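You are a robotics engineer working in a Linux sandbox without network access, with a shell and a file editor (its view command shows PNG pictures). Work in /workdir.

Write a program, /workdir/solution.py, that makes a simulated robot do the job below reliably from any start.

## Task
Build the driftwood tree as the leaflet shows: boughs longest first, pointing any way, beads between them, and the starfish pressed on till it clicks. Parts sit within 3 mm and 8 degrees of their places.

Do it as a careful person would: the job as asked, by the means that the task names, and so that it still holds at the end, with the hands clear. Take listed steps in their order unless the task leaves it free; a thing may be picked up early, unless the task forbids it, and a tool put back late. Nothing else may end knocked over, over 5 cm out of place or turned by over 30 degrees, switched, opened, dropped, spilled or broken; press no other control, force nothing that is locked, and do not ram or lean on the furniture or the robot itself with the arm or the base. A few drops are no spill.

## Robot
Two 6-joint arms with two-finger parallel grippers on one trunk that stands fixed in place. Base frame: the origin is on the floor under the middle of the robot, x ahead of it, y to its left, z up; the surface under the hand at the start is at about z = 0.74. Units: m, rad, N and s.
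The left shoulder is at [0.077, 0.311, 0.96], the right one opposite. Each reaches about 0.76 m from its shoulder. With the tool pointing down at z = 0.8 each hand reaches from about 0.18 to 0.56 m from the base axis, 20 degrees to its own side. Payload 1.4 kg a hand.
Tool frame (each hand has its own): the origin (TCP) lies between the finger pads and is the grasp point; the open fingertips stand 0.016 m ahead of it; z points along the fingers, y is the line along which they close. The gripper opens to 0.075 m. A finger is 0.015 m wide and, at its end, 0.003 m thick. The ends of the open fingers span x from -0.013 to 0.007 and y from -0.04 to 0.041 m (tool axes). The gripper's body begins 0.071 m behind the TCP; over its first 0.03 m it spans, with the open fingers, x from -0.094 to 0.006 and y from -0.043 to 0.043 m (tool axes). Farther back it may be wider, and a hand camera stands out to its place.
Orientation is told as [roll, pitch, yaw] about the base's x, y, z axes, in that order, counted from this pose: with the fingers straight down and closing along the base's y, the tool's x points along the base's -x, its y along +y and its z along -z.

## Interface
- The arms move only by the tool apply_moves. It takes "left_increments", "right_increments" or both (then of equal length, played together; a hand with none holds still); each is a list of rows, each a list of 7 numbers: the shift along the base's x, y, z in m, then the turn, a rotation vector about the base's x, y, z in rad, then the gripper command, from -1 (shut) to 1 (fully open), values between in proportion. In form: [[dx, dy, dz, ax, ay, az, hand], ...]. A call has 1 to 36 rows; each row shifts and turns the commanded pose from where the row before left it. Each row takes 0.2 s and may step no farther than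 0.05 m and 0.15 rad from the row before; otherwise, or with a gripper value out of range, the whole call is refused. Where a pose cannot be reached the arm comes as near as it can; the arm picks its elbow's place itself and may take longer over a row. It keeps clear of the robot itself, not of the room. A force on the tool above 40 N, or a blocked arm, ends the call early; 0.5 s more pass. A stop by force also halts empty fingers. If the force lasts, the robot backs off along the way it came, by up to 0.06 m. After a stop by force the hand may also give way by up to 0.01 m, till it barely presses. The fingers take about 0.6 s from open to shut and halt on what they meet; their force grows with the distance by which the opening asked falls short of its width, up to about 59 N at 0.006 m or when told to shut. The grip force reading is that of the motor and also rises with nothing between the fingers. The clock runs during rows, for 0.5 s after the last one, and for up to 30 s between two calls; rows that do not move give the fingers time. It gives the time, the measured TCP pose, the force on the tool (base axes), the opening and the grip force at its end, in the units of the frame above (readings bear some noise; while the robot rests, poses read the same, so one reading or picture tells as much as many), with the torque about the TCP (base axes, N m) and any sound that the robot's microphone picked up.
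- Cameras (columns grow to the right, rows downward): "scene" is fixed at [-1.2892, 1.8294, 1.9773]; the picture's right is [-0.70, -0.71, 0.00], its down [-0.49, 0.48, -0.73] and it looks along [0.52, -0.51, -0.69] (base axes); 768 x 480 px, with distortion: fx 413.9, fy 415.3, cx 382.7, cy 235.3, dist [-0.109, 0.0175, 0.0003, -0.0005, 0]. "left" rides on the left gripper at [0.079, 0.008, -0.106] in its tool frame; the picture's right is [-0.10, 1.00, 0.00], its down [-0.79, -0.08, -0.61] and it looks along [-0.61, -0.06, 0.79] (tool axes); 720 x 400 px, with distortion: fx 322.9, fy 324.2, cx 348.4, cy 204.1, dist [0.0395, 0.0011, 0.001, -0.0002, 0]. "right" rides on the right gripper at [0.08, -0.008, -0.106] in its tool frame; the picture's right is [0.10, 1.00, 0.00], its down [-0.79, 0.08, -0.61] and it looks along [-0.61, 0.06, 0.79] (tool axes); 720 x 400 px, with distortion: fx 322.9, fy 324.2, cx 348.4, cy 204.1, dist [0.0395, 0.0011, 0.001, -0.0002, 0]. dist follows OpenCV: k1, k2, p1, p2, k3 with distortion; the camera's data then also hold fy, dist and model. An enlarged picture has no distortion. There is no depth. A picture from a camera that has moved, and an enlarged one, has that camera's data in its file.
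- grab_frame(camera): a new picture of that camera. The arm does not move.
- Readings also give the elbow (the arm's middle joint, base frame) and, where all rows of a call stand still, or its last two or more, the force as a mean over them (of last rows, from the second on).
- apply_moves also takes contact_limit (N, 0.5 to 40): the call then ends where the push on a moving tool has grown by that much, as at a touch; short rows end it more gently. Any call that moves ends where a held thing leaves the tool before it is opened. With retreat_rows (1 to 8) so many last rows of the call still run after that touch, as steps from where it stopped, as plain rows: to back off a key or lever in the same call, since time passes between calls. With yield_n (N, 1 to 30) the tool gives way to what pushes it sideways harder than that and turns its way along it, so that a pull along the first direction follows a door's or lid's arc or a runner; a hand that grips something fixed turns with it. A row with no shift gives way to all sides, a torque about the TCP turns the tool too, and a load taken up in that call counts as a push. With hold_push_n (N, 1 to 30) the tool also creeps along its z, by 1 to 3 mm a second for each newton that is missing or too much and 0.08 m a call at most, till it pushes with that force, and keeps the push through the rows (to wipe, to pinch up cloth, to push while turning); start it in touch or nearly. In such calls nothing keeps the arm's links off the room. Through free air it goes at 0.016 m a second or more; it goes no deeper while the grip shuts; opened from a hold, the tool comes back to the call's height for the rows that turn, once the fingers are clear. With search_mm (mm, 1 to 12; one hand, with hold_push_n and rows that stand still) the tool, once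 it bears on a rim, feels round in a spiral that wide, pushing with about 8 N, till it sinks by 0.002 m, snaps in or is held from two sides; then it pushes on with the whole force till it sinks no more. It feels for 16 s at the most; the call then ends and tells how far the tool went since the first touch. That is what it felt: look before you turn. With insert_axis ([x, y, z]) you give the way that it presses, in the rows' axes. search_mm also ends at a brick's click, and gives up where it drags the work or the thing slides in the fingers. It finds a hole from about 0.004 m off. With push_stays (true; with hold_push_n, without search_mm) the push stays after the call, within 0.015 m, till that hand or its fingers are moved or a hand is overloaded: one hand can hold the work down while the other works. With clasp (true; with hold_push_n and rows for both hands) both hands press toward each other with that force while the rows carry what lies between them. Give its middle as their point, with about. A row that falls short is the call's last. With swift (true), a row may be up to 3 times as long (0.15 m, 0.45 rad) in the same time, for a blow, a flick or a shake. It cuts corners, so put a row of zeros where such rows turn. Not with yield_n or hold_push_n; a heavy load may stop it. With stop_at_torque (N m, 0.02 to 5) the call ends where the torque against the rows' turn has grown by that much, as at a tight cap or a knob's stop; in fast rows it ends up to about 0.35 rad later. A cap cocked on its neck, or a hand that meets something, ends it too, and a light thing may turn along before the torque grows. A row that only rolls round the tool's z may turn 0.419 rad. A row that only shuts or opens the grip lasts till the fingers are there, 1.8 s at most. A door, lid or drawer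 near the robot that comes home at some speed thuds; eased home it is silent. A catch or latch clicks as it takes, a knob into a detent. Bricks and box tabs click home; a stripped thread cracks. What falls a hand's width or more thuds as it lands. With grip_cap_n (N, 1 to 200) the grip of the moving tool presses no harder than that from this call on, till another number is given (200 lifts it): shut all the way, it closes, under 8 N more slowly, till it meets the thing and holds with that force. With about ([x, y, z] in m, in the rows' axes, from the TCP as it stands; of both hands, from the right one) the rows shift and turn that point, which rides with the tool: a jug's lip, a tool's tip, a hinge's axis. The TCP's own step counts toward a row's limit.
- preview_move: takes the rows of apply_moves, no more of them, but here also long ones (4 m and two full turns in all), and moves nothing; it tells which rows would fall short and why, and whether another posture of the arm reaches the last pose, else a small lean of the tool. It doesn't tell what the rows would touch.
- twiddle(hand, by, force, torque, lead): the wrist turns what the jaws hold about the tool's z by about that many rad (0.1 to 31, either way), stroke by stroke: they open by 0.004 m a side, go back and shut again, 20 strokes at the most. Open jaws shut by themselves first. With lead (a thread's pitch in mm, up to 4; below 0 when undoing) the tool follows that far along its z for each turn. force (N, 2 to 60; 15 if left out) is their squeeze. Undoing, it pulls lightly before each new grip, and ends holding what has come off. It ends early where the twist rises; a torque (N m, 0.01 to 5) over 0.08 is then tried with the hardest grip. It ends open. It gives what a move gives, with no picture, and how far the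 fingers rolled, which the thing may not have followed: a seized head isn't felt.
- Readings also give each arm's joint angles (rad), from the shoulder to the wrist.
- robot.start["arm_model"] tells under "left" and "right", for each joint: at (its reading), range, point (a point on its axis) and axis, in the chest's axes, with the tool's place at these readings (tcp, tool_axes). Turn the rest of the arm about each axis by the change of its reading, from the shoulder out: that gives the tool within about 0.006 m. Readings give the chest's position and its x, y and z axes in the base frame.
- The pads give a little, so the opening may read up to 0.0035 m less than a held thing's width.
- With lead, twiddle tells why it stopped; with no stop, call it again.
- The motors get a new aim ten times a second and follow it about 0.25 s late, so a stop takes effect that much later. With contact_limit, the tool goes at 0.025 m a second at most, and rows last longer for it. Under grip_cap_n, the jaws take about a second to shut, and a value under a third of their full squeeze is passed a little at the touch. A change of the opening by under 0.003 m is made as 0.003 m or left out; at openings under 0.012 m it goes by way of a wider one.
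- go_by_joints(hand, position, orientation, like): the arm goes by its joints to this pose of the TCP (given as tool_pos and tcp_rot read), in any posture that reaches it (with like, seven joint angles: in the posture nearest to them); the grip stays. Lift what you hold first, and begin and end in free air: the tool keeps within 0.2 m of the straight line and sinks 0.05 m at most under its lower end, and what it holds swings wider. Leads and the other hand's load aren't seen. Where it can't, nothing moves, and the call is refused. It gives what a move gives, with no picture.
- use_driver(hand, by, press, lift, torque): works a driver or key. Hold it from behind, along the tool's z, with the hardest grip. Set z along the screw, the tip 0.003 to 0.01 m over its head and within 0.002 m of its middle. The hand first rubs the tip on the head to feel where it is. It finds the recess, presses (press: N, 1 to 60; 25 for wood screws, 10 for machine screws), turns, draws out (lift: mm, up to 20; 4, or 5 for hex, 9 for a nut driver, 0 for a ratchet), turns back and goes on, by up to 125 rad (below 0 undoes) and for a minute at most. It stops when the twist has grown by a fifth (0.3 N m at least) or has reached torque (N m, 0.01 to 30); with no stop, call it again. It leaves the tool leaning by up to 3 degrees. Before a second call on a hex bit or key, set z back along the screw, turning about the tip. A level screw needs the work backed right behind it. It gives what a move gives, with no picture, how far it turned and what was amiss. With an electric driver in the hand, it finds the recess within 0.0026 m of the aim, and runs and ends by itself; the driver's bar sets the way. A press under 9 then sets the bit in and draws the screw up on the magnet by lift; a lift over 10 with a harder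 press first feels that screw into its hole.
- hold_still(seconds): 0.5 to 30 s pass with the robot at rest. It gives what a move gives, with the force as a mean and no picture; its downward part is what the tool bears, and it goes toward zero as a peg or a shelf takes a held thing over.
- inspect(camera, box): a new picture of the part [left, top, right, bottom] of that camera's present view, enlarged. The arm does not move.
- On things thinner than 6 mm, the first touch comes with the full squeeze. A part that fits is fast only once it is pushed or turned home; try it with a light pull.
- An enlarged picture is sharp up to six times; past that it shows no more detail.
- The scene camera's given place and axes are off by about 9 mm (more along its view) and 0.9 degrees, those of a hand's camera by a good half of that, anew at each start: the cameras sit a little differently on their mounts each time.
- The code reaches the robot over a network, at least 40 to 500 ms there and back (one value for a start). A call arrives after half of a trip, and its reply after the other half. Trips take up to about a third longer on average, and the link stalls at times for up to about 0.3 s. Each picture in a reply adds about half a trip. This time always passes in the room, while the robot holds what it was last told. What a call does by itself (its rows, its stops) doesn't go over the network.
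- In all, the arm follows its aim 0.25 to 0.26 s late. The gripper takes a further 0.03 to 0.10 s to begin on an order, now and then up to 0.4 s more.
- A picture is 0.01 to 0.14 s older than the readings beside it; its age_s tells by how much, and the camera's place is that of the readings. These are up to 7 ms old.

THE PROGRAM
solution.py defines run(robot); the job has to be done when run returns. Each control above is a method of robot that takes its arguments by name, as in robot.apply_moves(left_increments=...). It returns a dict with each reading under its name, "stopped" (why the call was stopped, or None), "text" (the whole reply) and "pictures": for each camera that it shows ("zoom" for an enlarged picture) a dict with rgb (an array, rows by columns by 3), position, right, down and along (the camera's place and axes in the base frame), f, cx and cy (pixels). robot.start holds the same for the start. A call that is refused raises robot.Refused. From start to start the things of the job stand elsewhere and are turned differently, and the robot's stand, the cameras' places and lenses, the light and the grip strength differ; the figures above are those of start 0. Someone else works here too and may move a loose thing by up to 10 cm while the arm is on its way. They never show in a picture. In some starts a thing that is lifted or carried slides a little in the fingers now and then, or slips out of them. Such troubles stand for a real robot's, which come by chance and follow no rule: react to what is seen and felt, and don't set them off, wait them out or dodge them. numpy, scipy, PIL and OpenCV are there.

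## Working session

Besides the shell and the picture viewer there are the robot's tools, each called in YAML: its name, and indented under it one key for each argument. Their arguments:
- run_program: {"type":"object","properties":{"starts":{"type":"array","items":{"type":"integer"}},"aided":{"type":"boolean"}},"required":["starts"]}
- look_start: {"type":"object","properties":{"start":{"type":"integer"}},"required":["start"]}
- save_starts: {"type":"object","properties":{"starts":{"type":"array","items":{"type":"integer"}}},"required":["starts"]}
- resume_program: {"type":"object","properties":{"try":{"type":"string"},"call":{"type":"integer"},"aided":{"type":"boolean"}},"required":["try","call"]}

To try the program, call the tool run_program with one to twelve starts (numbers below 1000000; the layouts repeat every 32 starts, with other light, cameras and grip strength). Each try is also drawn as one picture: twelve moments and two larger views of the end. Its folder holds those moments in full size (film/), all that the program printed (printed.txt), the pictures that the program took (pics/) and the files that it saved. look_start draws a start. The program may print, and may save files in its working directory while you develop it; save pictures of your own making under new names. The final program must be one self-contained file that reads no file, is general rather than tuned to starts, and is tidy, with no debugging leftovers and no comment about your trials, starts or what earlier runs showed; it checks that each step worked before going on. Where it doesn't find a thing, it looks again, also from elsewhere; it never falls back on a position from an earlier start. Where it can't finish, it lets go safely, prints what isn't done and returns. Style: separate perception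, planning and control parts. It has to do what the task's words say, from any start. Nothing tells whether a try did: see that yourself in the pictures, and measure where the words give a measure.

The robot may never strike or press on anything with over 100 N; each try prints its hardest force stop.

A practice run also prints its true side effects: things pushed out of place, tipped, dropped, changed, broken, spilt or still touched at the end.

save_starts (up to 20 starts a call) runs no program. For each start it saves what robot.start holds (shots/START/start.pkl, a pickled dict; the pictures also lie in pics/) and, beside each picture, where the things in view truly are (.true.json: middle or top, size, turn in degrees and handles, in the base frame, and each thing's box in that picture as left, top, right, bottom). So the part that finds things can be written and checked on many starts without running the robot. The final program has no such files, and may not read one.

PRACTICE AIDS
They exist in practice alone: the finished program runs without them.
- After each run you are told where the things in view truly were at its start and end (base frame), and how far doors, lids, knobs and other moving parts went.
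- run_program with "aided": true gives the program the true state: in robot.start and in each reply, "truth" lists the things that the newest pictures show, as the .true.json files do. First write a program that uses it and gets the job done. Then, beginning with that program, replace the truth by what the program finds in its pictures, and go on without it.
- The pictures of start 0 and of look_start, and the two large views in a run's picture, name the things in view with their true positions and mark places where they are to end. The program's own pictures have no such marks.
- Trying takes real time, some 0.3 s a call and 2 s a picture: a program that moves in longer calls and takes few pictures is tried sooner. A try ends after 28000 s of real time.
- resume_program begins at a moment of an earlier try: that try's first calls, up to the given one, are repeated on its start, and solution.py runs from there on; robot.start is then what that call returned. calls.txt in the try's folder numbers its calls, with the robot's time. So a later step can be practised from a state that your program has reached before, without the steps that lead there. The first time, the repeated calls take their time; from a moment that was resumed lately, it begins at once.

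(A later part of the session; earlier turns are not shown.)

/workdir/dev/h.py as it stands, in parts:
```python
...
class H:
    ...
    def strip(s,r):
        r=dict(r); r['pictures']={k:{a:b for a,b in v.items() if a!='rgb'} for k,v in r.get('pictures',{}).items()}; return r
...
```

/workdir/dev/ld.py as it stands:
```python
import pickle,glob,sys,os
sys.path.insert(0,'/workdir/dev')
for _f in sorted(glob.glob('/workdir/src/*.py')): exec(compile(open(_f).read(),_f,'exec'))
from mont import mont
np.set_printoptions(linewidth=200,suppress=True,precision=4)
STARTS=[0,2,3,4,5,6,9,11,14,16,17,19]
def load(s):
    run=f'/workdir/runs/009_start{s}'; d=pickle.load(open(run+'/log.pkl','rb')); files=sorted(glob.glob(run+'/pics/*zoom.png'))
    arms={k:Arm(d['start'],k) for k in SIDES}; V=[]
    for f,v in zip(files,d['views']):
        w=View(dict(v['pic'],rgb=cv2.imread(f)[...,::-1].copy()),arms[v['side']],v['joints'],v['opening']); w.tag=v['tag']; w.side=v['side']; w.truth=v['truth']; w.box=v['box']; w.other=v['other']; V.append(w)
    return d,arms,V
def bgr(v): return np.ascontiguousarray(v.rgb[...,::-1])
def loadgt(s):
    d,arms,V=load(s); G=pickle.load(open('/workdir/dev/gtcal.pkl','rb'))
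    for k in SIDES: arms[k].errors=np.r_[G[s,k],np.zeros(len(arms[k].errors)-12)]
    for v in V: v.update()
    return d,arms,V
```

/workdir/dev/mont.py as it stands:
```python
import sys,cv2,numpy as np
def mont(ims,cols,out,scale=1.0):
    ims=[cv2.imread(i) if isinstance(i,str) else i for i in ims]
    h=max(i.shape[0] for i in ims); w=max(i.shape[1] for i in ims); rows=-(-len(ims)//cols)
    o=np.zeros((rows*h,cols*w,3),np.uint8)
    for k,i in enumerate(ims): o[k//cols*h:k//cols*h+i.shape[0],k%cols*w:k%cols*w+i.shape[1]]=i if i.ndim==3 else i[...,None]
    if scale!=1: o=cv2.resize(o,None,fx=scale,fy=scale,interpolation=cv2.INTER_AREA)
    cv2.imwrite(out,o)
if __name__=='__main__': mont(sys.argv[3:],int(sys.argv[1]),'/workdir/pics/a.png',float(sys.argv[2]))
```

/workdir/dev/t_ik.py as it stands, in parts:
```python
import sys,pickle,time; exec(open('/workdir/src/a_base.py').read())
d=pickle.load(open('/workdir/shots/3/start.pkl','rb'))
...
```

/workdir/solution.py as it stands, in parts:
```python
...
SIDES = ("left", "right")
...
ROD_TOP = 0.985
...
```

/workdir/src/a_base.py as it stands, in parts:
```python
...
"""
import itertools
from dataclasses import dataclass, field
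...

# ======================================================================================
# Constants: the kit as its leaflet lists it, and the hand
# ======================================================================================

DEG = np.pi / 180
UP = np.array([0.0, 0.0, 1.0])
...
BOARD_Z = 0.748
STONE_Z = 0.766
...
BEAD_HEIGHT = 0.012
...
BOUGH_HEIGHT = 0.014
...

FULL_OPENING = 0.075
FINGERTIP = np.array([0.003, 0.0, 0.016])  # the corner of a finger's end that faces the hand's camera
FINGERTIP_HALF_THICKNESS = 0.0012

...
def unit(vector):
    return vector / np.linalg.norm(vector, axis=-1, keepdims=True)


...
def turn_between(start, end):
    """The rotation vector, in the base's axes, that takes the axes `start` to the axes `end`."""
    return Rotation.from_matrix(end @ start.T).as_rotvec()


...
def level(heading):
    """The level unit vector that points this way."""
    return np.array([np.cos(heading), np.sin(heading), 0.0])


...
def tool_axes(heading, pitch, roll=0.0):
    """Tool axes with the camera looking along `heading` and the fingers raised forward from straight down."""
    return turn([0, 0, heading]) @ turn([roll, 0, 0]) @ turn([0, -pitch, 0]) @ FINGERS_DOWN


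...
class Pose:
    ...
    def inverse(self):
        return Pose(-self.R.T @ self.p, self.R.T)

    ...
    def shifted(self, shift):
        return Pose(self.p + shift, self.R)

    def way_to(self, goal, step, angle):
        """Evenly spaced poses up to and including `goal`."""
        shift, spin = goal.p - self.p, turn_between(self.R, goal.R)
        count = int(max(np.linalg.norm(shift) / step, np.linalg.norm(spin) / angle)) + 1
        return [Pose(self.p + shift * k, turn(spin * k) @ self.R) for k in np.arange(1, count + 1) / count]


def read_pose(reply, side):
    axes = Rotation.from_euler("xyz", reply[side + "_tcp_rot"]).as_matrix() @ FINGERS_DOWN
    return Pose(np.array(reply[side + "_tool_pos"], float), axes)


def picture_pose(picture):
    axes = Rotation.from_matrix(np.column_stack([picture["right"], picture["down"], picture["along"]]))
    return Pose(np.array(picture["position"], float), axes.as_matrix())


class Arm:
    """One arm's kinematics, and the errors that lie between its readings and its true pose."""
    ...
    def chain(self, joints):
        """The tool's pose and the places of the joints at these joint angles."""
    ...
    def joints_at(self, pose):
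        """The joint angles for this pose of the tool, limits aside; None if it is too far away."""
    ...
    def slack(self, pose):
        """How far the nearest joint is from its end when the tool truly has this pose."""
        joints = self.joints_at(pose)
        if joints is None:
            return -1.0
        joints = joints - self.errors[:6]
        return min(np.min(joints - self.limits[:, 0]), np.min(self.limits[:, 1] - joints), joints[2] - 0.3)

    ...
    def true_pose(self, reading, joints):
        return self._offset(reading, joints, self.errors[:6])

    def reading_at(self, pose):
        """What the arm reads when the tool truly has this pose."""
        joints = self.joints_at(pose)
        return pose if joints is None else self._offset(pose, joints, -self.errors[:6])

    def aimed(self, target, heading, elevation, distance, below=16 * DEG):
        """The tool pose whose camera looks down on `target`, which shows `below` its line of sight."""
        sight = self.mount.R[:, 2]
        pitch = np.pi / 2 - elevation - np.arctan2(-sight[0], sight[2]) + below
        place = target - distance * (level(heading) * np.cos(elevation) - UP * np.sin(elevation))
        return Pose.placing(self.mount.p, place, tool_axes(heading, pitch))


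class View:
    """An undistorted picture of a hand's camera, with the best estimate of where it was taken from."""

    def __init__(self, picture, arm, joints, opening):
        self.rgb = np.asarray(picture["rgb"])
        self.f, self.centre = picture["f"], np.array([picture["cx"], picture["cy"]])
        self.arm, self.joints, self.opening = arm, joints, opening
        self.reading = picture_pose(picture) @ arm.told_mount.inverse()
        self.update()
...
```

```bash
cd /workdir && python3 - <<'E'
s=open('src/a_base.py').read()
i=s.index('class View:')
s=s[:i].rstrip()+'\n'
s=s.replace('''def read_pose(''','''def corners(centre, half):
    """The eight corners of an upright box."""
    return centre + np.array(list(itertools.product((-1, 1), repeat=3))) * half


def read_pose(''')
s=s.replace('''FULL_OPENING = 0.075
''','''FULL_OPENING = 0.075
FINGER_LENGTH = 0.087
''')
s=s.replace('''# ======================================================================================
# Geometry
''','''class Setback(Exception):
    """A step has not worked."""


# ======================================================================================
# Geometry
''')
open('src/a_base.py','w').write(s)
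E
cat > src/b_views.py <<'E'


# ======================================================================================
# Perception: pictures, and what is found in them
# ======================================================================================

def blurred(image, sigma):
    return cv2.GaussianBlur(image, (0, 0), sigma)


def peak_offset(values):
    """Where the parabola through three neighbouring values peaks, counted from the middle one."""
    before, middle, after = values
    return float(np.clip((after - before) / max(2 * (2 * middle - before - after), 1e-9), -0.5, 0.5))


def finger_outline(opening, sense):
    """The corners of one finger in the tool's frame."""
    end, root = FINGERTIP[2], FINGERTIP[2] - FINGER_LENGTH
    points = np.array([[x, y, end] for x in (0.005, -0.006) for y in (0.0, 0.003)]
                      + [[x, y, root] for x in (0.008, -0.078) for y in (0.0, 0.031)])
    return (points + [0, opening / 2, 0]) * [1, sense, 1]


class View:
    """An undistorted picture of a hand's camera, with the best estimate of where it was taken from."""

    def __init__(self, picture, arm, joints, opening):
        self.rgb = np.asarray(picture["rgb"])
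        self.f, self.centre = picture["f"], np.array([picture["cx"], picture["cy"]])
        self.arm, self.joints, self.opening = arm, joints, opening
        self.reading = picture_pose(picture) @ arm.told_mount.inverse()
        self.update()

    def update(self):
        self.tool = self.arm.true_pose(self.reading, self.joints)
        self.camera = self.tool @ self.arm.mount

    def project(self, points):
        local = self.camera.local(points)
        return local[..., :2] / np.maximum(local[..., 2:], 1e-3) * self.f + self.centre

    def rays(self, pixels):
        flat = (np.asarray(pixels, float) - self.centre) / self.f
        return unit(np.concatenate([flat, np.ones_like(flat[..., :1])], -1)) @ self.camera.R.T

    def on_plane(self, pixels, point, normal=UP):
        rays = self.rays(pixels)
        return self.camera.p + rays * ((point - self.camera.p) @ normal / (rays @ normal))[..., None]

    def grain(self, point, normal=UP):
        """The length of a pixel, the long way, on a surface through `point`."""
        sight = point - self.camera.p
        return (sight @ sight) / max(abs(sight @ normal), 1e-6) / self.f

    def tones(self):
        """The logarithms of the colours, whose differences do not depend on the exposure."""
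        return np.log(self.rgb.astype(np.float32) + 8)

    def covered(self, solids):
        """Which pixels these convex solids, each given by its corners, take up."""
        mask = np.zeros(self.rgb.shape[:2], np.uint8)
        for solid in solids:
            outline = cv2.convexHull(np.clip(self.project(solid), -3e4, 3e4).round().astype(np.int32))
            cv2.fillConvexPoly(mask, outline, 1)
        return mask > 0

    def own_hand(self):
        body = corners(np.array([-0.043, 0, -0.09]), [0.052, 0.075, 0.021])
        return [self.tool @ solid for solid in (finger_outline(self.opening, 1), finger_outline(self.opening, -1), body)]


class Sheet:
    """A view redrawn to scale on a rectangle in space, whose rows follow one another along `down`."""

    def __init__(self, view, centre, down, right, half, step, hidden=None):
        self.centre, self.down, self.right, self.step = centre, down, right, step
        self.middle = np.round(np.array(half) / step).astype(int)
        self.u, self.v = (np.arange(-count, count + 1) * step for count in self.middle)
        self.points = centre + self.u[:, None, None] * down + self.v[None, :, None] * right
        pixels = view.project(self.points).astype(np.float32)
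        tones, excess = view.tones(), step * view.f / np.linalg.norm(centre - view.camera.p)
        self.tones = cv2.remap(blurred(tones, 0.4 * excess) if excess > 1.5 else tones, pixels, None,
                               cv2.INTER_LINEAR, borderMode=cv2.BORDER_REPLICATE)
        clear = ~view.covered(view.own_hand() if hidden is None else hidden)
        self.seen = cv2.remap(clear.astype(np.uint8), pixels, None, cv2.INTER_NEAREST) > 0

    @staticmethod
    def flat(view, centre, half, step, heading=0.0, hidden=None):
        return Sheet(view, centre, level(heading), level(heading + np.pi / 2), half, step, hidden)

    def place(self, row, column):
        return self.centre + ((row - self.middle[0]) * self.down + (column - self.middle[1]) * self.right) * self.step

    def well_seen(self, margin):
        """Where all within `margin` is in plain sight."""
        return cv2.distanceTransform(np.pad(self.seen, 1).astype(np.uint8), cv2.DIST_L2, 3)[1:-1, 1:-1] * self.step > margin

    def peaks(self, response, threshold, spacing):
        """The local maxima of a response, as (row, column) between the pixels."""
        highest = ndimage.maximum_filter(response, int(spacing / self.step) | 1)
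        found = np.argwhere(((response == highest) & (response > threshold))[1:-1, 1:-1]) + 1
        return [(i + peak_offset(response[i - 1:i + 2, j]), j + peak_offset(response[i, j - 1:j + 2])) for i, j in found]


def find_fingertips(views):
    """The pixels of the two open fingertips in whole pictures taken before different backgrounds."""
    reds = [blurred(view.rgb[..., 0].astype(np.float32), 0.5) for view in views]
    red = np.percentile([image / np.median(image[:len(image) // 3]) for image in reds], 70, axis=0).astype(np.float32)
    view, zoom, tips = views[0], 4, []
    for sense in (-1, 1):
        expected = view.project(view.tool @ (FINGERTIP + [0, sense * view.opening / 2, 0])).round().astype(int)
        left, top = expected - [45, 65]
        window = cv2.resize(red[top:top + 150, left:left + 90], None, fx=zoom, fy=zoom, interpolation=cv2.INTER_CUBIC)
        dark = window < (np.percentile(window[-10 * zoom:], 20) + np.median(window[:50 * zoom])) / 2
        labels = cv2.connectedComponents(dark.astype(np.uint8))[1]
        rooted = labels[-1][labels[-1] > 0]
        if not len(rooted):
            raise Setback("a fingertip is not to be seen")
        rows, columns = np.nonzero(labels == np.bincount(rooted).argmax())
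        end = rows < rows.min() + 2 * zoom
        tips.append((np.array([columns[end].mean(), rows.min() - 0.5]) + 0.5) / zoom - 0.5 + [left, top])
    return np.array(tips)


def find_stone(views):
    """The middle of the stand's stone: a grey patch with warm-coloured table all round it."""
    step, scores = 0.004, []
    radius = np.hypot(*np.mgrid[-25:26, -25:26]) * step
    for view in views:
        sheet = Sheet.flat(view, np.array([0.45, 0.0, STONE_Z - 0.006]), (0.32, 0.55), step)
        seen = sheet.seen.astype(np.float32)
        warmth = (sheet.tones[..., 0] - sheet.tones[..., 2]) * seen
        means, shares = [], []
        for area in (radius < 0.055, (radius > 0.082) & (radius < 0.1)):
            kernel = (area / area.sum()).astype(np.float32)
            shares.append(cv2.filter2D(seen, -1, kernel, borderType=cv2.BORDER_CONSTANT))
            means.append(cv2.filter2D(warmth, -1, kernel, borderType=cv2.BORDER_CONSTANT) / np.maximum(shares[-1], 1e-3))
        scores.append(np.where(np.minimum(*shares) > 0.55, means[1] - means[0], 0.0))
    scores = np.array(scores)
    score = blurred(scores.sum(0) / (np.count_nonzero(scores, axis=0) + 1), 2)
    best = np.unravel_index(score.argmax(), score.shape)
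    return sheet.place(*best) if score[best] > 0.12 else None


@dataclass(eq=False)
class Mark:
    """The hole of a bead or of a bough, as one view shows it."""
    view: View
    pixel: np.ndarray
    kind: str

    def place(self, floor=BOARD_Z):
        return self.view.on_plane(self.pixel, UP * (floor + height_of(self.kind)))


def height_of(kind):
    return BOUGH_HEIGHT if kind == "bough" else BEAD_HEIGHT


def hole_response(sheet):
    """How much darker each spot is than the darkest point of a hole's rim round it."""
    value = blurred(sheet.tones.max(2), 0.0013 / sheet.step)
    rim = [np.round(level(angle)[:2] * 0.0065 / sheet.step).astype(int) for angle in np.arange(12) * 30 * DEG]
    response = np.min([np.roll(value, shift, (0, 1)) for shift in rim], 0) - value
    return np.where(sheet.well_seen(0.008), response, 0)


def hole_middle(sheet, row, column):
    """The middle of the dark spot at this pixel."""
    reach = int(0.0075 / sheet.step)
    i, j = int(round(row)), int(round(column))
    value = sheet.tones[i - reach:i + reach + 1, j - reach:j + reach + 1].max(2)
    offsets = np.mgrid[-reach:reach + 1, -reach:reach + 1]
    radius = np.hypot(*offsets) * sheet.step
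    rim, pit = np.percentile(value[radius > 0.0055], 30), np.percentile(value[radius < 0.003], 70)
    weight = np.clip((rim - value) / max(rim - pit, 0.05) * 2 - 0.5, 0, 1) * (radius < 0.006) + 1e-9
    return sheet.place(*(np.array([i, j]) + (offsets * weight).sum((1, 2)) / weight.sum()))


def kind_at(view, place):
    """What lies round this hole: a bead of some colour, a bough, or nothing known."""
    sheet = Sheet.flat(view, place, (0.032, 0.032), 0.001)
    radius = np.hypot(*np.meshgrid(sheet.u, sheet.v))
    red, green, blue = own = np.median(sheet.tones[(radius > 0.0055) & (radius < 0.009)], 0)
    if red - green < -0.22:
        return "green" if green - blue > 0.15 else "teal"
    far, near = sheet.seen & (radius > 0.024), sheet.well_seen(0.002) & (radius > 0.008) & (radius < 0.024)
    if far.sum() < 600 or near.sum() < 900:
        return None
    ground = np.median(sheet.tones[far], 0)
    along, across = np.gradient(blurred(sheet.tones.mean(2), 1.0))
    edges = (along + 1j * across)[near]
    straightness = abs(np.sum(edges ** 2)) / np.sum(abs(edges) ** 2)
    if red - blue > ground[0] - ground[2]:
        return None
    if straightness > 0.55:
        return "bough" if own.mean() < ground.mean() + 0.3 else None
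    return "white" if own.mean() > ground.mean() - 0.1 and red - blue < 0.18 else None


def find_marks(view):
    sheet = Sheet.flat(view, np.array([0.46, 0.05, BOARD_Z + BOUGH_HEIGHT]), (0.28, 0.65), 0.001)
    marks = []
    for row, column in sheet.peaks(hole_response(sheet), 0.17, 0.02):
        place = hole_middle(sheet, row, column)
        steep = unit(view.camera.p - place)[2] > np.sin(22 * DEG)
        kind = kind_at(view, place) if steep and view.grain(place) < 0.0028 else None
        if kind:
            marks.append(Mark(view, view.project(place), kind))
    return marks
E
cat > src/c_calib.py <<'E'


# ======================================================================================
# Perception: the arms' errors, from seeing the same things from many sides
# ======================================================================================

def crossing(marks, height=None):
    """The point nearest to the marks' lines of sight; at this height if one is given."""
    normal, right = np.zeros((3, 3)), np.zeros(3)
    for mark in marks:
        ray, eye = mark.view.rays(mark.pixel), mark.view.camera.p
        across = (np.eye(3) - np.outer(ray, ray)) * (ray[2] / (eye[2] - BOARD_Z)) ** 2
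        normal, right = normal + across, right + across @ eye
    if height is None:
        return np.linalg.solve(normal, right)
    return np.append(np.linalg.solve(normal[:2, :2], right[:2] - normal[:2, 2] * height), height)


def group_marks(marks_by_view, tolerance, shift_limit):
    """Sorts the marks of all views by part. The marks of one view may all be off by the same shift."""
    groups, places = [], []
    for marks in marks_by_view:
        seen = [mark.place() for mark in marks]
        pairs = {}
        if marks and groups:
            gaps = np.array(seen)[:, None] - np.array([np.mean(group, 0) for group in places])[None]
            gaps[np.array([[mark.kind != group[0].kind for group in groups] for mark in marks])] = 1.0
            shifts = [np.zeros(3)] + [gap for gap in gaps.reshape(-1, 3) if np.linalg.norm(gap) < shift_limit]
            misfits = [np.linalg.norm(gaps - shift, axis=2) for shift in shifts]
            best = int(np.argmin([np.minimum(misfit.min(1), tolerance).sum() + 0.1 * np.linalg.norm(shift)
                                  for misfit, shift in zip(misfits, shifts)]))
            pairs = {i: row.argmin() for i, row in enumerate(misfits[best]) if row.min() < tolerance}
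            seen = [place - shifts[best] for place in seen]
        for i, mark in enumerate(marks):
            if i not in pairs:
                pairs[i] = len(groups)
                groups.append([])
                places.append([])
            groups[pairs[i]].append(mark)
            places[pairs[i]].append(seen[i])
    return groups


class Calibration:
    """Estimates both arms' errors from the holes, the rod and the fingertips that their cameras have shown."""

    def __init__(self, arms):
        self.arms = arms
        self.fingertips = {}  # by side: a view, and the two tips' pixels in it
        self.marks = {}  # by view
        self.groups = []
        self.rod_sights = []

    def add(self, view):
        self.marks[view] = find_marks(view)

    def _misfits(self, arms, holes):
        """In millimetres, or in what is about as likely as one."""
        misfits = [0.5 * arm.errors / arm.ERROR_SPREAD for arm in arms]
        for arm in arms:
            view, pixels = self.fingertips[arm.side]
            tips = FINGERTIP + np.outer([-1, 1], [0, FULL_OPENING / 2 + FINGERTIP_HALF_THICKNESS, 0])
            misfits.append((view.project(view.tool @ tips) - pixels).ravel())
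        for marks in holes:
            place = crossing(marks, BOARD_Z + height_of(marks[0].kind))
            misfits += [(mark.view.project(place) - mark.pixel) * 300 / mark.view.f for mark in marks]
        return np.concatenate(misfits)

    def _solve(self, arms, holes):
        views = {mark.view for marks in holes for mark in marks} | {self.fingertips[arm.side][0] for arm in arms}

        def misfits(errors):
            for arm, own in zip(arms, errors.reshape(len(arms), -1)):
                if np.any(arm.errors != own):
                    arm.errors = own.copy()
                    for view in views:
                        if view.arm is arm:
                            view.update()
            return self._misfits(arms, holes)

        fit = optimize.least_squares(misfits, np.concatenate([arm.errors for arm in arms]), loss="soft_l1", f_scale=0.7,
                                     x_scale=np.tile(Arm.ERROR_SPREAD, len(arms)), ftol=1e-3, max_nfev=12)
        left_over = misfits(fit.x)
        for view in self.marks:
            view.update()
        return np.median(abs(left_over))

    def fit_mount(self, arm, views):
        self.fingertips[arm.side] = views[0], find_fingertips(views)
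        self._solve([arm], [])
        for view in views:
            view.update()

    def fit(self, arms, stages):
        """Each stage groups the marks anew, with its tolerance and shift limit. Gives the typical misfit."""
        by_view = sorted((marks for view, marks in self.marks.items() if view.arm in arms), key=len, reverse=True)
        for tolerance, shift_limit in stages:
            self.groups = [marks for marks in group_marks(by_view, tolerance, shift_limit) if len(marks) > 1]
            misfit = self._solve(arms, self.groups)
        return misfit
E
cat > src/e_plan.py <<'E'


# ======================================================================================
# Planning: what is in the way, and ways round it
# ======================================================================================

def block(start, end, radius, bottom, top):
    """An obstacle: all between two heights that lies within `radius` of a level line."""
    return np.array([*start[:2], *end[:2], radius, bottom, top])


def clearance(balls, blocks):
    """The smallest gap between these balls (x, y, z, radius) and these blocks."""
    if not len(blocks):
        return np.inf
    blocks = np.asarray(blocks)
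    start, span = blocks[:, :2], blocks[:, 2:4] - blocks[:, :2]
    offsets = balls[:, None, :2] - start
    share = np.clip((offsets * span).sum(2) / np.maximum((span * span).sum(1), 1e-9), 0, 1)
    sideways = np.linalg.norm(offsets - share[..., None] * span, axis=2) - blocks[:, 4]
    upright = np.maximum(blocks[:, 5] - balls[:, 2:3], balls[:, 2:3] - blocks[:, 6])
    outside = np.hypot(np.maximum(sideways, 0), np.maximum(upright, 0))
    return float(np.min(outside + np.minimum(np.maximum(sideways, upright), 0) - balls[:, 3:]))


def row_of_balls(start, end, radius, spacing):
    count = int(np.linalg.norm(np.subtract(end, start)) / spacing) + 2
    return np.column_stack([np.linspace(start, end, count), np.full(count, radius)])


@functools.lru_cache(maxsize=None)
def finger_balls(opening):
    """Balls that fill the two fingers, in the tool's frame."""
    rows = []
    for depth in (0.002, 0.006, 0.012, 0.02, 0.03, 0.043, 0.058, 0.075):
        radius, z = 0.0015 + 0.16 * depth, FINGERTIP[2] - depth
        for y in (opening / 2 + radius, -opening / 2 - radius):
            rows.append(row_of_balls([0.006 - radius, y, z], [-0.005 - 0.8 * depth + radius, y, z], radius, 0.002 + 1.5 * radius))
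    return np.vstack(rows)


BODY_BALLS = np.vstack([row_of_balls([x, -0.05, -0.087], [x, 0.05, -0.087], 0.016, 0.014) for x in (-0.079, -0.056, -0.032, -0.009)]
                       + [row_of_balls([-0.044, 0, -0.12], [-0.044, 0, -0.17], 0.042, 0.03),
                          row_of_balls([0.0, 0, -0.135], [0.06, 0, -0.135], 0.02, 0.02)])
ROBOT_BLOCKS = [block([0.03, -0.33], [0.03, 0.33], 0.1, 0.0, 0.86)]


class Shape:
    """An arm with its hand and what that holds, as balls."""

    def __init__(self, arm, opening=FULL_OPENING, load=()):
        self.arm = arm
        self.fingers = finger_balls(round(opening, 3))
        self.body = np.vstack([BODY_BALLS, [*(arm.mount @ np.array([0, 0, -0.01])), 0.024]])
        self.whole = np.vstack([self.fingers, self.body, *load])

    def at(self, pose, balls=None):
        balls = self.whole if balls is None else balls
        placed = np.column_stack([pose @ balls[:, :3], balls[:, 3]])
        joints = self.arm.joints_at(pose)
        if joints is None or balls is self.fingers:
            return placed
        elbow, wrist = self.arm.chain(joints)[1][2:4]
        return np.vstack([placed, row_of_balls(elbow, wrist, 0.04, 0.04)])

    def blocks(self, pose, margin=0.0):
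        coarse = np.vstack([self.whole[self.whole[:, 3] > 0.008], self.fingers[:8]])
        return [block(ball, ball, ball[3] + margin, ball[2] - ball[3] - margin, ball[2] + ball[3] + margin)
                for ball in self.at(pose, coarse)]


def joint_way(arm, start, goal, step):
    """Poses from `start` to `goal` along a straight line in joint angles, which keeps within their limits."""
    first, last = arm.joints_at(start), arm.joints_at(goal)
    if first is None or last is None:
        return start.way_to(goal, step, 0.1)
    for count in itertools.count(len(start.way_to(goal, step, 3 * step))):
        way = [arm.chain(first + (last - first) * k)[0] for k in np.arange(count + 1) / count]
        if all(len(a.way_to(b, step * 1.1, step * 3.3)) == 1 for a, b in zip(way, way[1:])):
            return way[1:-1] + [goal]


def rest_pose(side):
    sense = 1 if side == "left" else -1
    return Pose(np.array([0.27, sense * 0.38, 1.03]), tool_axes(sense * 5 * DEG, 18 * DEG))


def detours(arm, pose):
    """Poses that an arm might pass on its way from or to this one."""
    back = unit((arm.shoulder - pose.p) * [1, 1, 0])
    poses = [pose.shifted(UP * rise + back * retreat)
             for rise, retreat in ((0.05, 0), (0.02, 0.07), (0.12, 0.02), (0.08, 0.12), (max(1.06 - pose.p[2], 0.03), 0.1))]
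    return [pose for pose in poses if arm.slack(pose) > 2 * DEG]


def plan_route(shape, start, goal, blocks, step, margin=0.02):
    """Legs that lead from `start` to `goal` clear of the blocks; None if there are none."""
    arm = shape.arm
    margin = min(margin, *(clearance(shape.at(pose), blocks) - 0.003 for pose in (start, goal)))

    @functools.lru_cache(maxsize=None)
    def free(i, j):
        return all(clearance(shape.at(pose), blocks) > margin for pose in joint_way(arm, stops[i], stops[j], 0.02))

    leaving, arriving = detours(arm, start), detours(arm, goal)
    stops = [start, goal, rest_pose(arm.side)] + leaving + arriving
    first, last = [[]] + [[3 + k] for k in range(len(leaving))], [[]] + [[3 + len(leaving) + k] for k in range(len(arriving))]
    routes = [[0, *a, *b, *c, 1] for a in first for b in ([], [2]) for c in last]
    routes.sort(key=lambda route: sum(np.linalg.norm(stops[i].p - stops[j].p) + 0.05 for i, j in zip(route, route[1:])))
    for route in routes:
        legs = list(zip(route, route[1:]))
        if all(free(*leg) for leg in legs):
            return [joint_way(arm, stops[i], stops[j], step) for i, j in legs]
    return None


def viewpoint(arm, target, heading, elevation, distance, blocks):
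    """A pose within reach and clear of the blocks whose camera sees `target` as nearly as may be this way."""
    shape = Shape(arm)
    changes = itertools.product((0, -1, 1, -2, 2, -3, 3, -4, 4), (0, -1, 1, -2, 2, -3, -4, -5), (0, 1, 2, 3, 4))
    for swing, rise, back in sorted(changes, key=lambda change: np.linalg.norm(change)):
        pose = arm.aimed(target, heading + swing * 9 * DEG, elevation + rise * 6 * DEG, distance + back * 0.03)
        if elevation + rise * 6 * DEG > 15 * DEG and arm.slack(pose) > 4 * DEG and clearance(shape.at(pose), blocks) > 0.025:
            return pose
    return None
E
cat > src/g_control.py <<'E'


# ======================================================================================
# Control
# ======================================================================================

class Hand:
    """Moves one arm, works its fingers and takes its camera's pictures. Poses are true poses."""

    def __init__(self, robot, side):
        self.robot, self.side = robot, side
        self.arm = Arm(robot.start, side)
        self.reply = robot.start
        self.grip = 1.0
        self.load = []  # balls, in the tool's frame

    @property
    def joints(self):
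        return np.array(self.reply[self.side + "_joint angles"])[Arm.JOINTS]

    @property
    def pose(self):
        return self.arm.true_pose(read_pose(self.reply, self.side), self.joints)

    @property
    def opening(self):
        return self.reply[self.side + "_gripper_width"]

    @property
    def force(self):
        return np.array(self.reply[self.side + "_contact_force"])

    @property
    def shape(self):
        return Shape(self.arm, self.opening, self.load)

    def play(self, steps, **options):
        """Plays shifts and turns. Tells whether they ran to their end."""
        for first in range(0, len(steps), 36):
            rows = [[*map(float, step), float(self.grip)] for step in steps[first:first + 36]]
            self.reply = self.robot.apply_moves(**{self.side + "_increments": rows}, **options)
            if self.reply["stopped"]:
                return False
        return True

    def follow(self, *legs, pause=1, **options):
        """Goes through the poses of each leg, pausing at its end."""
        here, steps = self.arm.reading_at(self.pose), []
        for leg in legs:
            for pose in leg:
                for there in here.way_to(self.arm.reading_at(pose), 0.048, 0.145):
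                    steps.append(np.r_[there.p - here.p, turn_between(here.R, there.R)])
                    here = there
            steps += [np.zeros(6)] * pause
        return self.play(steps, **options)

    def move(self, goal, step=0.015, **options):
        return self.follow(self.pose.way_to(goal, step, 4 * step), **options)

    def settle(self, goal, tolerance, tries=4):
        """Takes up what the soft joints have left of the way to `goal`."""
        for _ in range(tries):
            if np.linalg.norm(goal.p - self.pose.p) < tolerance and np.linalg.norm(turn_between(self.pose.R, goal.R)) < 1.2 * DEG:
                return
            self.move(goal)

    def set_opening(self, opening, **options):
        self.grip = np.clip(2 * opening / FULL_OPENING - 1, -1, 1)
        self.play([np.zeros(6)] * 3, **options)

    def look(self, points=None):
        """A picture that takes in these points, or all that the camera sees."""
        low, high = np.zeros(2), self.arm.frame_size
        if points is not None:
            local = (self.pose @ self.arm.mount).local(points)
            pixels = local[:, :2] / np.maximum(local[:, 2:], 0.02) * self.arm.lens[0] + self.arm.lens[1:]
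            low = np.clip(pixels.min(0), 0, self.arm.frame_size - [120, 66])
            high = np.clip(pixels.max(0), low + [120, 66], self.arm.frame_size)
        reply = self.robot.inspect(camera=self.side, box=[int(edge) for edge in (*low, *high)])
        return View(reply["pictures"]["zoom"], self.arm, self.joints, self.opening)
E
sed -i 's/^import itertools/import functools\nimport itertools/' src/a_base.py
python3 - <<'E'
import pickle,glob
print(open('/workdir/runs/009_start0/calls.txt').read()[:900])
log=pickle.load(open('/workdir/runs/006_start0/log.pkl','rb'))
for n,kw,r in log[:4]: print(n,list(r.keys()),r.get('text','')[:900] if n!='start' else '')
E
```

```text
1 1.6 s apply_moves
2 1.8 s inspect
3 2.0 s inspect
4 4.2 s apply_moves
5 4.3 s inspect
6 4.5 s inspect
7 6.6 s apply_moves
8 6.8 s inspect
9 7.1 s inspect
10 9.0 s apply_moves
11 9.1 s inspect
12 9.3 s inspect
13 11.5 s apply_moves
14 11.6 s inspect
15 11.8 s inspect
16 13.9 s apply_moves
17 14.1 s inspect
18 14.3 s inspect
19 16.2 s apply_moves
20 16.4 s inspect
21 16.7 s inspect
22 18.6 s apply_moves
23 18.7 s inspect
24 18.9 s inspect
25 20.9 s apply_moves
26 21.0 s inspect
27 21.2 s inspect
28 23.2 s apply_moves
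29 23.4 s inspect
30 23.6 s inspect
31 25.9 s apply_moves
32 28.6 s apply_moves
33 28.7 s inspect
34 28.9 s inspect
35 30.8 s apply_moves
36 31.0 s inspect
37 31.2 s inspect

start ['stopped', 'text', 'clock', 'left_tool_pos', 'left_tcp_rot', 'left_contact_force', 'left_torque', 'left_gripper_width', 'left_gripper_force', 'left_joint angles', 'left_elbow', 'right_tool_pos', 'right_tcp_rot', 'right_contact_force', 'right_torque', 'right_gripper_width', 'right_gripper_force', 'right_joint angles', 'right_elbow', 'chest position', 'chest axes', 'truth', 'pictures', 'arm_model'] 
apply_moves ['stopped', 'text', 'clock', 'left_tool_pos', 'left_tcp_rot', 'left_contact_force', 'left_torque', 'left_gripper_width', 'left_gripper_force', 'left_joint angles', 'left_elbow', 'right_tool_pos', 'right_tcp_rot', 'right_contact_force', 'right_torque', 'right_gripper_width', 'right_gripper_force', 'right_joint angles', 'right_elbow', "left joints allow a turn about the tool's z of", "right joints allow a turn about the tool's z of", 'chest position', 'chest axes', 'truth', 'pictures'] clock: 1.2
left_tool_pos: [0.2605, 0.466, 1.0206]
left_tcp_rot: [0.0, -0.166, 0.003]
left_contact_force: [1.1, 0.4, 0.5]
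left_torque: [-0.01, 0.04, 0.03]
left_gripper_width: 0.0
left_gripper_force: 42.3
left_joint angles: [-0.654, -0.023, 0.0, 1.67, 1.361, 1.47, -0.646]
left_elbow: [0.0711, 0.3089, 1.224]
right_tool_pos: [0.2607, -0.1463, 1.0187]
right_tcp_rot: [0.004, -0.174, 0.0]
right_contact_force: [1.7, 1.3, 1.1]
right_torque: [0.0, 0.06, 0.04]
right_gripper_width: 0.0
right_gripper_force: 45.2
right_joint angles: [0.62, -0.059, 0.0, 1.712, 1.344, 1.669, 0.613]
right_elbow: [0.0631, -0.2979, 1.2241]
left joints allow a turn about the tool's z of: [1.396, -2.967]
right joints allow a turn about the tool's z of: [1.396, -2.793]
chest position: [-0.0, -0.0, 0.96]
chest axes: [[1.0, 0.0, 0.0], [0.0, 1.0, 0.0], [0.0, 0.0, 1.0]]
apply_moves ['stopped', 'text', 'clock', 'left_tool_pos', 'left_tcp_rot', 'left_contact_force', 'left_torque', 'left_gripper_width', 'left_gripper_force', 'left_joint angles', 'left_elbow', 'right_tool_pos', 'right_tcp_rot', 'right_contact_force', 'right_torque', 'right_gripper_width', 'right_gripper_force', 'right_joint angles', 'right_elbow', "left joints allow a turn about the tool's z of", "right joints allow a turn about the tool's z of", 'chest position', 'chest axes', 'truth', 'pictures'] clock: 2.7
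left_tool_pos: [0.26, 0.3614, 1.0004]
left_tcp_rot: [-0.002, -0.169, 0.0]
left_contact_force: [1.3, 0.9, 1.5]
left_torque: [0.0, 0.01, -0.02]
left_gripper_width: 0.0
left_gripper_force: 42.3
left_joint angles: [-0.279, -0.223, 0.0, 1.927, 1.278, 1.522, -0.276]
left_elbow: [0.023, 0.2891, 1.217]
right_tool_pos: [0.2597, -0.0997, 0.9995]
right_tcp_rot: [0.002, -0.173, 0.0]
right_contact_force: [-1.1, -0.4, -0.9]
right_torque: [-0.02, 0.01, 0.02]
right_gripper_width: 0.0
right_gripper_force: 45.2
right_joint angles: [0.752, 0.047, 0.0, 1.682, 1.285, 1.688, 0.745]
right_elbow: [0.0841, -0.278, 1.2241]
left joints allow a turn about the tool's z of: [1.92, -2.618]
right joints allow a turn about the tool's z of: [1.222, -2.967]
chest position: [-0.0, -0.0, 0.96]
chest axes: [[1.0, 0.0, 0.0], [0.0, 1.0, 0.0], [0.0, 0.0, 1.0]]
apply_moves ['stopped', 'text', 'clock', 'left_tool_pos', 'left_tcp_rot', 'left_contact_force', 'left_torque', 'left_gripper_width', 'left_gripper_force', 'left_joint angles', 'left_elbow', 'right_tool_pos', 'right_tcp_rot', 'right_contact_force', 'right_torque', 'right_gripper_width', 'right_gripper_force', 'right_joint angles', 'right_elbow', 'right hand out of reach, approached as far as the arm can', "left joints allow a turn about the tool's z of", "right joints allow a turn about the tool's z of", 'chest position', 'chest axes', 'truth', 'pictures'] clock: 4.9
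left_tool_pos: [0.4569, 0.3615, 0.9388]
left_tcp_rot: [-0.002, -0.031, -0.003]
left_contact_force: [-2.0, -1.0, -0.6]
left_torque: [0.03, 0.02, -0.02]
left_gripper_width: 0.0
left_gripper_force: 43.1
left_joint angles: [-0.141, 0.681, 0.0, 1.07, 1.361, 1.564, -0.145]
left_elbow: [0.244, 0.326, 1.1651]
right_tool_pos: [0.4507, -0.1002, 0.9467]
right_tcp_rot: [0.002, -0.044, -0.004]
right_contact_force: [-2.0, -1.3, -0.3]
right_torque: [0.0, 0.03, -0.03]
right_gripper_width: 0.0
right_gripper_force: 44.3
right_joint angles: [0.436, 0.88, 0.0, 0.689, 1.531, 1.588, 0.44]
right_elbow: [0.2629, -0.206, 1.128]
right hand out of reach, approached as far as the arm can: row 8 (row 8: joint 4 at its end (1 is at the shoulder); short by 0.023 m and 0.017 rad)
left joints allow a turn about the tool's z of: [1.92, -2.269]
right joints allow a turn about the tool's z of: [1.571, -0.175]
ch
```

```bash
cd /workdir && python3 - <<'E'
s=open('src/g_control.py').read()
s=s.replace('''        self.reply = robot.start
        self.grip = 1.0
        self.load = []  # balls, in the tool's frame

    @property
    def joints(self):
        return np.array(self.reply[self.side + "_joint angles"])[Arm.JOINTS]

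    @property
    def pose(self):
        return self.arm.true_pose(read_pose(self.reply, self.side), self.joints)

    @property
    def opening(self):
        return self.reply[self.side + "_gripper_width"]

    @property
    def force(self):
        return np.array(self.reply[self.side + "_contact_force"])
''','''        self.grip = 1.0
        self.load = []  # balls, in the tool's frame
        self._note(robot.start)

    def _note(self, reply):
        self.reply, self.reading = reply, read_pose(reply, self.side)
        self.joints = np.array(reply[self.side + "_joint angles"])[Arm.JOINTS]
        self.opening = reply[self.side + "_gripper_width"]
        self.force = np.array(reply[self.side + "_contact_force"])

    @property
    def pose(self):
        return self.arm.true_pose(self.reading, self.joints)
''')
s=s.replace('''            self.reply = self.robot.apply_moves(**{self.side + "_increments": rows}, **options)''','''            self._note(self.robot.apply_moves(**{self.side + "_increments": rows}, **options))''')
s=s.replace('''        return View(reply["pictures"]["zoom"], self.arm, self.joints, self.opening)''','''        view = View(reply["pictures"]["zoom"], self.arm, self.joints, self.opening)
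        self.reading = view.reading
        return view''')
open('src/g_control.py','w').write(s)
E
cat > dev/log.py <<'E'


# ---- development tail ----
import pickle, sys, time, traceback
np.set_printoptions(linewidth=220, suppress=True, precision=4)
_V = []; _LOG = open('log.txt', 'w'); _N = [0]; _T0 = time.process_time()
def L(*a): print('[%d]' % _N[0], *a, file=_LOG, flush=True)
def _who(k=2):
    f = sys._getframe(k); o = []
    while f and len(o) < 5:
        if f.f_code.co_name not in ('<listcomp>', '<genexpr>', '<lambda>'): o.append(f.f_code.co_name)
        f = f.f_back
    return o
class _Rec:
    def __init__(s, r): s.r = r; s.start = r.start; s.Refused = r.Refused; s.last = None
    def __getattr__(s, n):
        def f(**kw):
            r = getattr(s.r, n)(**kw); _N[0] += 1; s.last = r
            if n == 'apply_moves':
                k = 'left' if 'left_increments' in kw else 'right'; rows = np.array(kw[k + '_increments'])
                odd = [l[:170] for l in r['text'].split('\n') if not l.startswith(('clock', 'left_', 'right_', 'chest', 'left joints', 'right joints', 'truth')) and l.strip()]
                L(' mv', k[0], len(rows), '/'.join(w for w in _who() if w not in ('play', 'follow', 'move'))[:40], 'd', (rows[:, :3].sum(0) * 1e3).round(1), 'p', r[k + '_tool_pos'], 'F', r[k + '_contact_force'], 'w', r[k + '_gripper_width'], r[k + '_gripper_force'], *odd)
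            return r
        return f
_look = Hand.look
def _lk(self, points=None):
    v = _look(self, points); r = self.robot.last; v.n = len(_V)
    _V.append(dict(side=self.side, who=_who(), call=_N[0], pic={a: b for a, b in r['pictures']['zoom'].items() if a != 'rgb'}, joints=v.joints, opening=v.opening, errors=self.arm.errors.copy(), truth=r.get('truth'), points=points))
    L(' pic', v.n, self.side[0], '/'.join(_who()[:3]))
    return v
Hand.look = _lk
_run = run
def run(robot):
    rec = _Rec(robot); extra = {}
    try: (globals().get('dev_run') or _run)(rec)
    except Exception: L(traceback.format_exc()); print(traceback.format_exc()[-700:])
    st = dict(robot.start); st['pictures'] = {k: {a: (b if a != 'rgb' else np.zeros(b.shape[:2] + (0,))) for a, b in v.items()} for k, v in st['pictures'].items()}
    pickle.dump(dict(start=st, views=_V), open('log.pkl', 'wb')); L('cpu', time.process_time() - _T0)
E
cat > dev/build.sh <<'E'
#!/bin/bash
# build.sh [dev files...]: src + dev files -> solution.py
cd /workdir; cat src/*.py "$@" > solution.py; python3 -m py_compile solution.py && wc -l solution.py
E
chmod +x dev/build.sh
cat > dev/e5.py <<'E'

def run(robot):
    hands={k:Hand(robot,k) for k in SIDES}; cal=Calibration([h.arm for h in hands.values()]); over=[]
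    for k,h in hands.items():
        sg=1 if k=='left' else -1; views=[]
        for x,y,z,hd,th in ((0.25,0.33,1.02,22,6),(0.25,0.22,1.02,0,4),(0.28,0.25,1.05,-28,14),(0.31,0.3,1.05,-4,24),(0.27,0.38,1.03,5,12)):
            h.follow(joint_way(h.arm,h.pose,Pose(np.array([x,sg*y,z]),tool_axes(sg*hd*DEG,th*DEG)),0.04),pause=2); views.append(h.look())
        cal.fit_mount(h.arm,views); over+=views
        for v in views: cal.add(v)
        L(k,h.arm.errors[9:]*1e3,[len(cal.marks[v]) for v in views])
    stone=find_stone(over); L('stone',stone)
    blocks=ROBOT_BLOCKS+[block(stone,stone,0.035,0,ROD_TOP+0.01),block(stone,stone,2,0,0.79)]
    def go(h,goal):
        o=hands['left' if h.side=='right' else 'right']
        legs=plan_route(h.shape,h.pose,goal,blocks+o.shape.blocks(o.pose,0.02),0.04); L('legs',legs and [len(l) for l in legs])
        h.follow(*legs,pause=2)
    for k,h in hands.items():
        sg=1 if k=='left' else -1
        P=[m.place() for v in over for m in cal.marks[v] if sg*(m.place()[1]-stone[1])>0]; c=np.median(P,0) if P else stone+[0,sg*0.22,0]; L('cluster',c,len(P))
        for dx,dy,hd,el,dist in ((-0.05,0,0,70,0.29),(0.03,0.04,-25,52,0.27),(0.06,0,0,50,0.24),(0.03,-0.03,28,50,0.27),(-0.02,0,0,30,0.22),(-0.07,-0.1,-35,50,0.27)):
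            t=c+[dx,sg*dy,0]; g=viewpoint(h.arm,t,sg*hd*DEG,el*DEG,dist,blocks)
            if g is None: L('no view'); continue
            go(h,g); cal.add(h.look(corners(t,[0.12,0.16,0.005])))
        L('fit',cal.fit([h.arm],((0.014,0.06),(0.008,0.02))),len(cal.groups),h.arm.errors[:9]/DEG,h.arm.errors[9:]*1e3)
        tip=np.r_[stone[:2],ROD_TOP]
        for hd,el,dist in ((-20,28,0.22),(-65,22,0.24)):
            g=viewpoint(h.arm,tip,sg*hd*DEG,el*DEG,dist,blocks)
            if g is None: L('no view'); continue
            go(h,g); h.look(corners(tip-[0,0,0.02],[0.04,0.04,0.04]))
        go(h,rest_pose(k))
    L('fit',cal.fit(cal.arms,((0.012,0.03),(0.006,0.0))),len(cal.groups))
    for g in cal.groups: L(g[0].kind,len(g),crossing(g))
E
dev/build.sh dev/e5.py dev/log.py
```

```text
804 solution.py
```

run_program:
  starts: [0]
  aided: true

```text
start 0: the program ran to its end; ended at 74 s after 54 calls; force stops 0; side effects: none; picture: runs/010_start0/film.png
truly, at the start (base frame, m): driftwood bough middle [0.532, -0.185, 0.755], turned 5.0 degrees; teal glass bead middle [0.513, 0.291, 0.754], turned -92.0 degrees; driftwood bough middle [0.524, 0.464, 0.755], turned -4.0 degrees; teal glass bead middle [0.454, -0.132, 0.754], turned -87.0 degrees; driftwood bough middle [0.547, 0.348, 0.755], turned -1.0 degrees; teal glass bead middle [0.432, 0.41, 0.754], turned -92.0 degrees; driftwood bough middle [0.562, -0.068, 0.755], turned 5.0 degrees; green glass bead middle [0.441, -0.075, 0.754], turned -87.0 degrees; driftwood bough middle [0.574, -0.125, 0.755], turned 1.0 degrees; green glass bead middle [0.426, 0.352, 0.754], turned -92.0 degrees; driftwood bough middle [0.577, 0.404, 0.755], turned -1.0 degrees; white glass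 bead middle [0.487, 0.408, 0.754], turned -92.0 degrees; driftwood bough middle [0.585, -0.009, 0.755], turned 5.0 degrees; white glass bead middle [0.459, 0.289, 0.754], turned -12.0 degrees; driftwood bough middle [0.59, 0.288, 0.755], turned -4.0 degrees; starfish topper middle [0.43, -0.014, 0.756], turned -100.0 degrees
truly, at the end (base frame, m): driftwood bough middle [0.532, -0.185, 0.755], turned 5.0 degrees; driftwood bough middle [0.524, 0.464, 0.755], turned -4.0 degrees; teal glass bead middle [0.454, -0.132, 0.754], turned -87.0 degrees; driftwood bough middle [0.547, 0.348, 0.755], turned -1.0 degrees; teal glass bead middle [0.432, 0.41, 0.754], turned -92.0 degrees; driftwood bough middle [0.562, -0.068, 0.755], turned 5.0 degrees; green glass bead middle [0.441, -0.075, 0.754], turned -87.0 degrees; driftwood bough middle [0.574, -0.125, 0.755], turned 1.0 degrees; green glass bead middle [0.426, 0.352, 0.754], turned -92.0 degrees; driftwood bough middle [0.577, 0.404, 0.755], turned -1.0 degrees; white glass bead middle [0.487, 0.408, 0.754], turned -92.0 degrees; driftwood bough middle [0.585, -0.009, 0.755], turned 5.0 degrees; driftwood bough middle [0.59, 0.288, 0.755], turned -4.0 degrees; starfish topper middle [0.43, -0.014, 0.756], turned -100.0 degrees; left driftwood board middle [0.521, 0.377, 0.744], turned -92.0 degrees; stone tree stand middle [0.508, 0.145, 0.862], turned -90.0 degrees
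```

```bash
cd /workdir && grep -v ' pic \| legs' runs/010_start0/log.txt | grep -v ' mv .*w 0.07[0-9]* [-0-9.]*$'; cat >> dev/ld.py <<'E'
def runload(run,final=True):
    run=run if '/' in run else '/workdir/runs/'+run
    d=pickle.load(open(run+'/log.pkl','rb')); files=sorted(glob.glob(run+'/pics/*zoom.png'),key=lambda f:int(os.path.basename(f).split('_')[0]))[-len(d['views']):]
    arms={k:Arm(d['start'],k) for k in SIDES}; V=[]
    for v in d['views']:
        if final: arms[v['side']].errors=v['errors'].copy()
    for i,(f,v) in enumerate(zip(files,d['views'])):
        w=View(dict(v['pic'],rgb=cv2.imread(f)[...,::-1].copy()),arms[v['side']],v['joints'],v['opening']); w.n=i
        for k in('who','side','truth','call','points'): setattr(w,k,v[k])
        V.append(w)
    return d,arms,V
def dot(im,p,c=(0,0,255),r=3,t=None):
    q=tuple(int(round(x)) for x in np.clip(p,-1e4,1e4)); cv2.circle(im,q,r,c,1)
    if t: cv2.putText(im,str(t),(q[0]+6,q[1]-4),0,.45,c,1)
E
cat > dev/t6.py <<'E'
exec(open('/workdir/dev/ld.py').read())
d,arms,V=runload(sys.argv[1]); ims=[]
for v in V[int(sys.argv[2]):int(sys.argv[3])]:
    im=bgr(v).copy(); m=v.covered(v.own_hand()); cs=cv2.findContours(m.astype(np.uint8),cv2.RETR_LIST,cv2.CHAIN_APPROX_SIMPLE)[0]; cv2.drawContours(im,cs,-1,(255,0,255),1)
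    for k in find_marks(v): dot(im,k.pixel,r=7,t=k.kind[0])
    ims.append(im)
mont(ims,4,'/workdir/pics/a.png',0.66)
E
python3 dev/t6.py 010_start0 8 26
```

```text
[10] left [-10.7322   1.2975   7.6005] [7, 5, 8, 9, 10]
[20] right [-3.5746 -1.0846 -3.447 ] [4, 6, 5, 5, 3]
[20] stone [0.514 0.132 0.76 ]
[20] cluster [0.5282 0.3431 0.76  ] 38
[32] fit 0.4382750012998381 11 [-0.      0.2408  0.3892  2.3111  0.3743  2.4657 -0.806  -0.7647 -0.2315] [-4.8097 -0.2508  1.0867]
[37] cluster [ 0.5162 -0.1225  0.762 ] 23
[49] fit 0.2751611622194968 6 [ 0.      0.1904 -0.0041 -1.9224  0.8588 -0.0984  0.4372  0.4009 -0.131 ] [ -0.0667  -1.1977 -11.8491]
[54] fit 0.37080134591221486 15
[54] green 6 [0.4132 0.3518 0.7607]
[54] teal 7 [0.4196 0.4104 0.7604]
[54] white 9 [0.4466 0.2887 0.7607]
[54] white 9 [0.4753 0.408  0.7602]
[54] teal 10 [0.5016 0.2895 0.7602]
[54] bough 8 [0.513  0.4653 0.7619]
[54] bough 11 [0.5362 0.3473 0.762 ]
[54] bough 7 [0.5671 0.4047 0.7609]
[54] bough 7 [0.5796 0.2871 0.7618]
[54] teal 10 [ 0.4618 -0.1341  0.7601]
[54] bough 9 [ 0.5401 -0.1888  0.7619]
[54] bough 9 [ 0.571  -0.0699  0.7618]
[54] bough 10 [ 0.5828 -0.1275  0.7618]
[54] green 8 [ 0.4493 -0.0755  0.7595]
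[54] bough 2 [ 0.5927 -0.0098  0.7638]
[54] cpu 6.715706772000001
```

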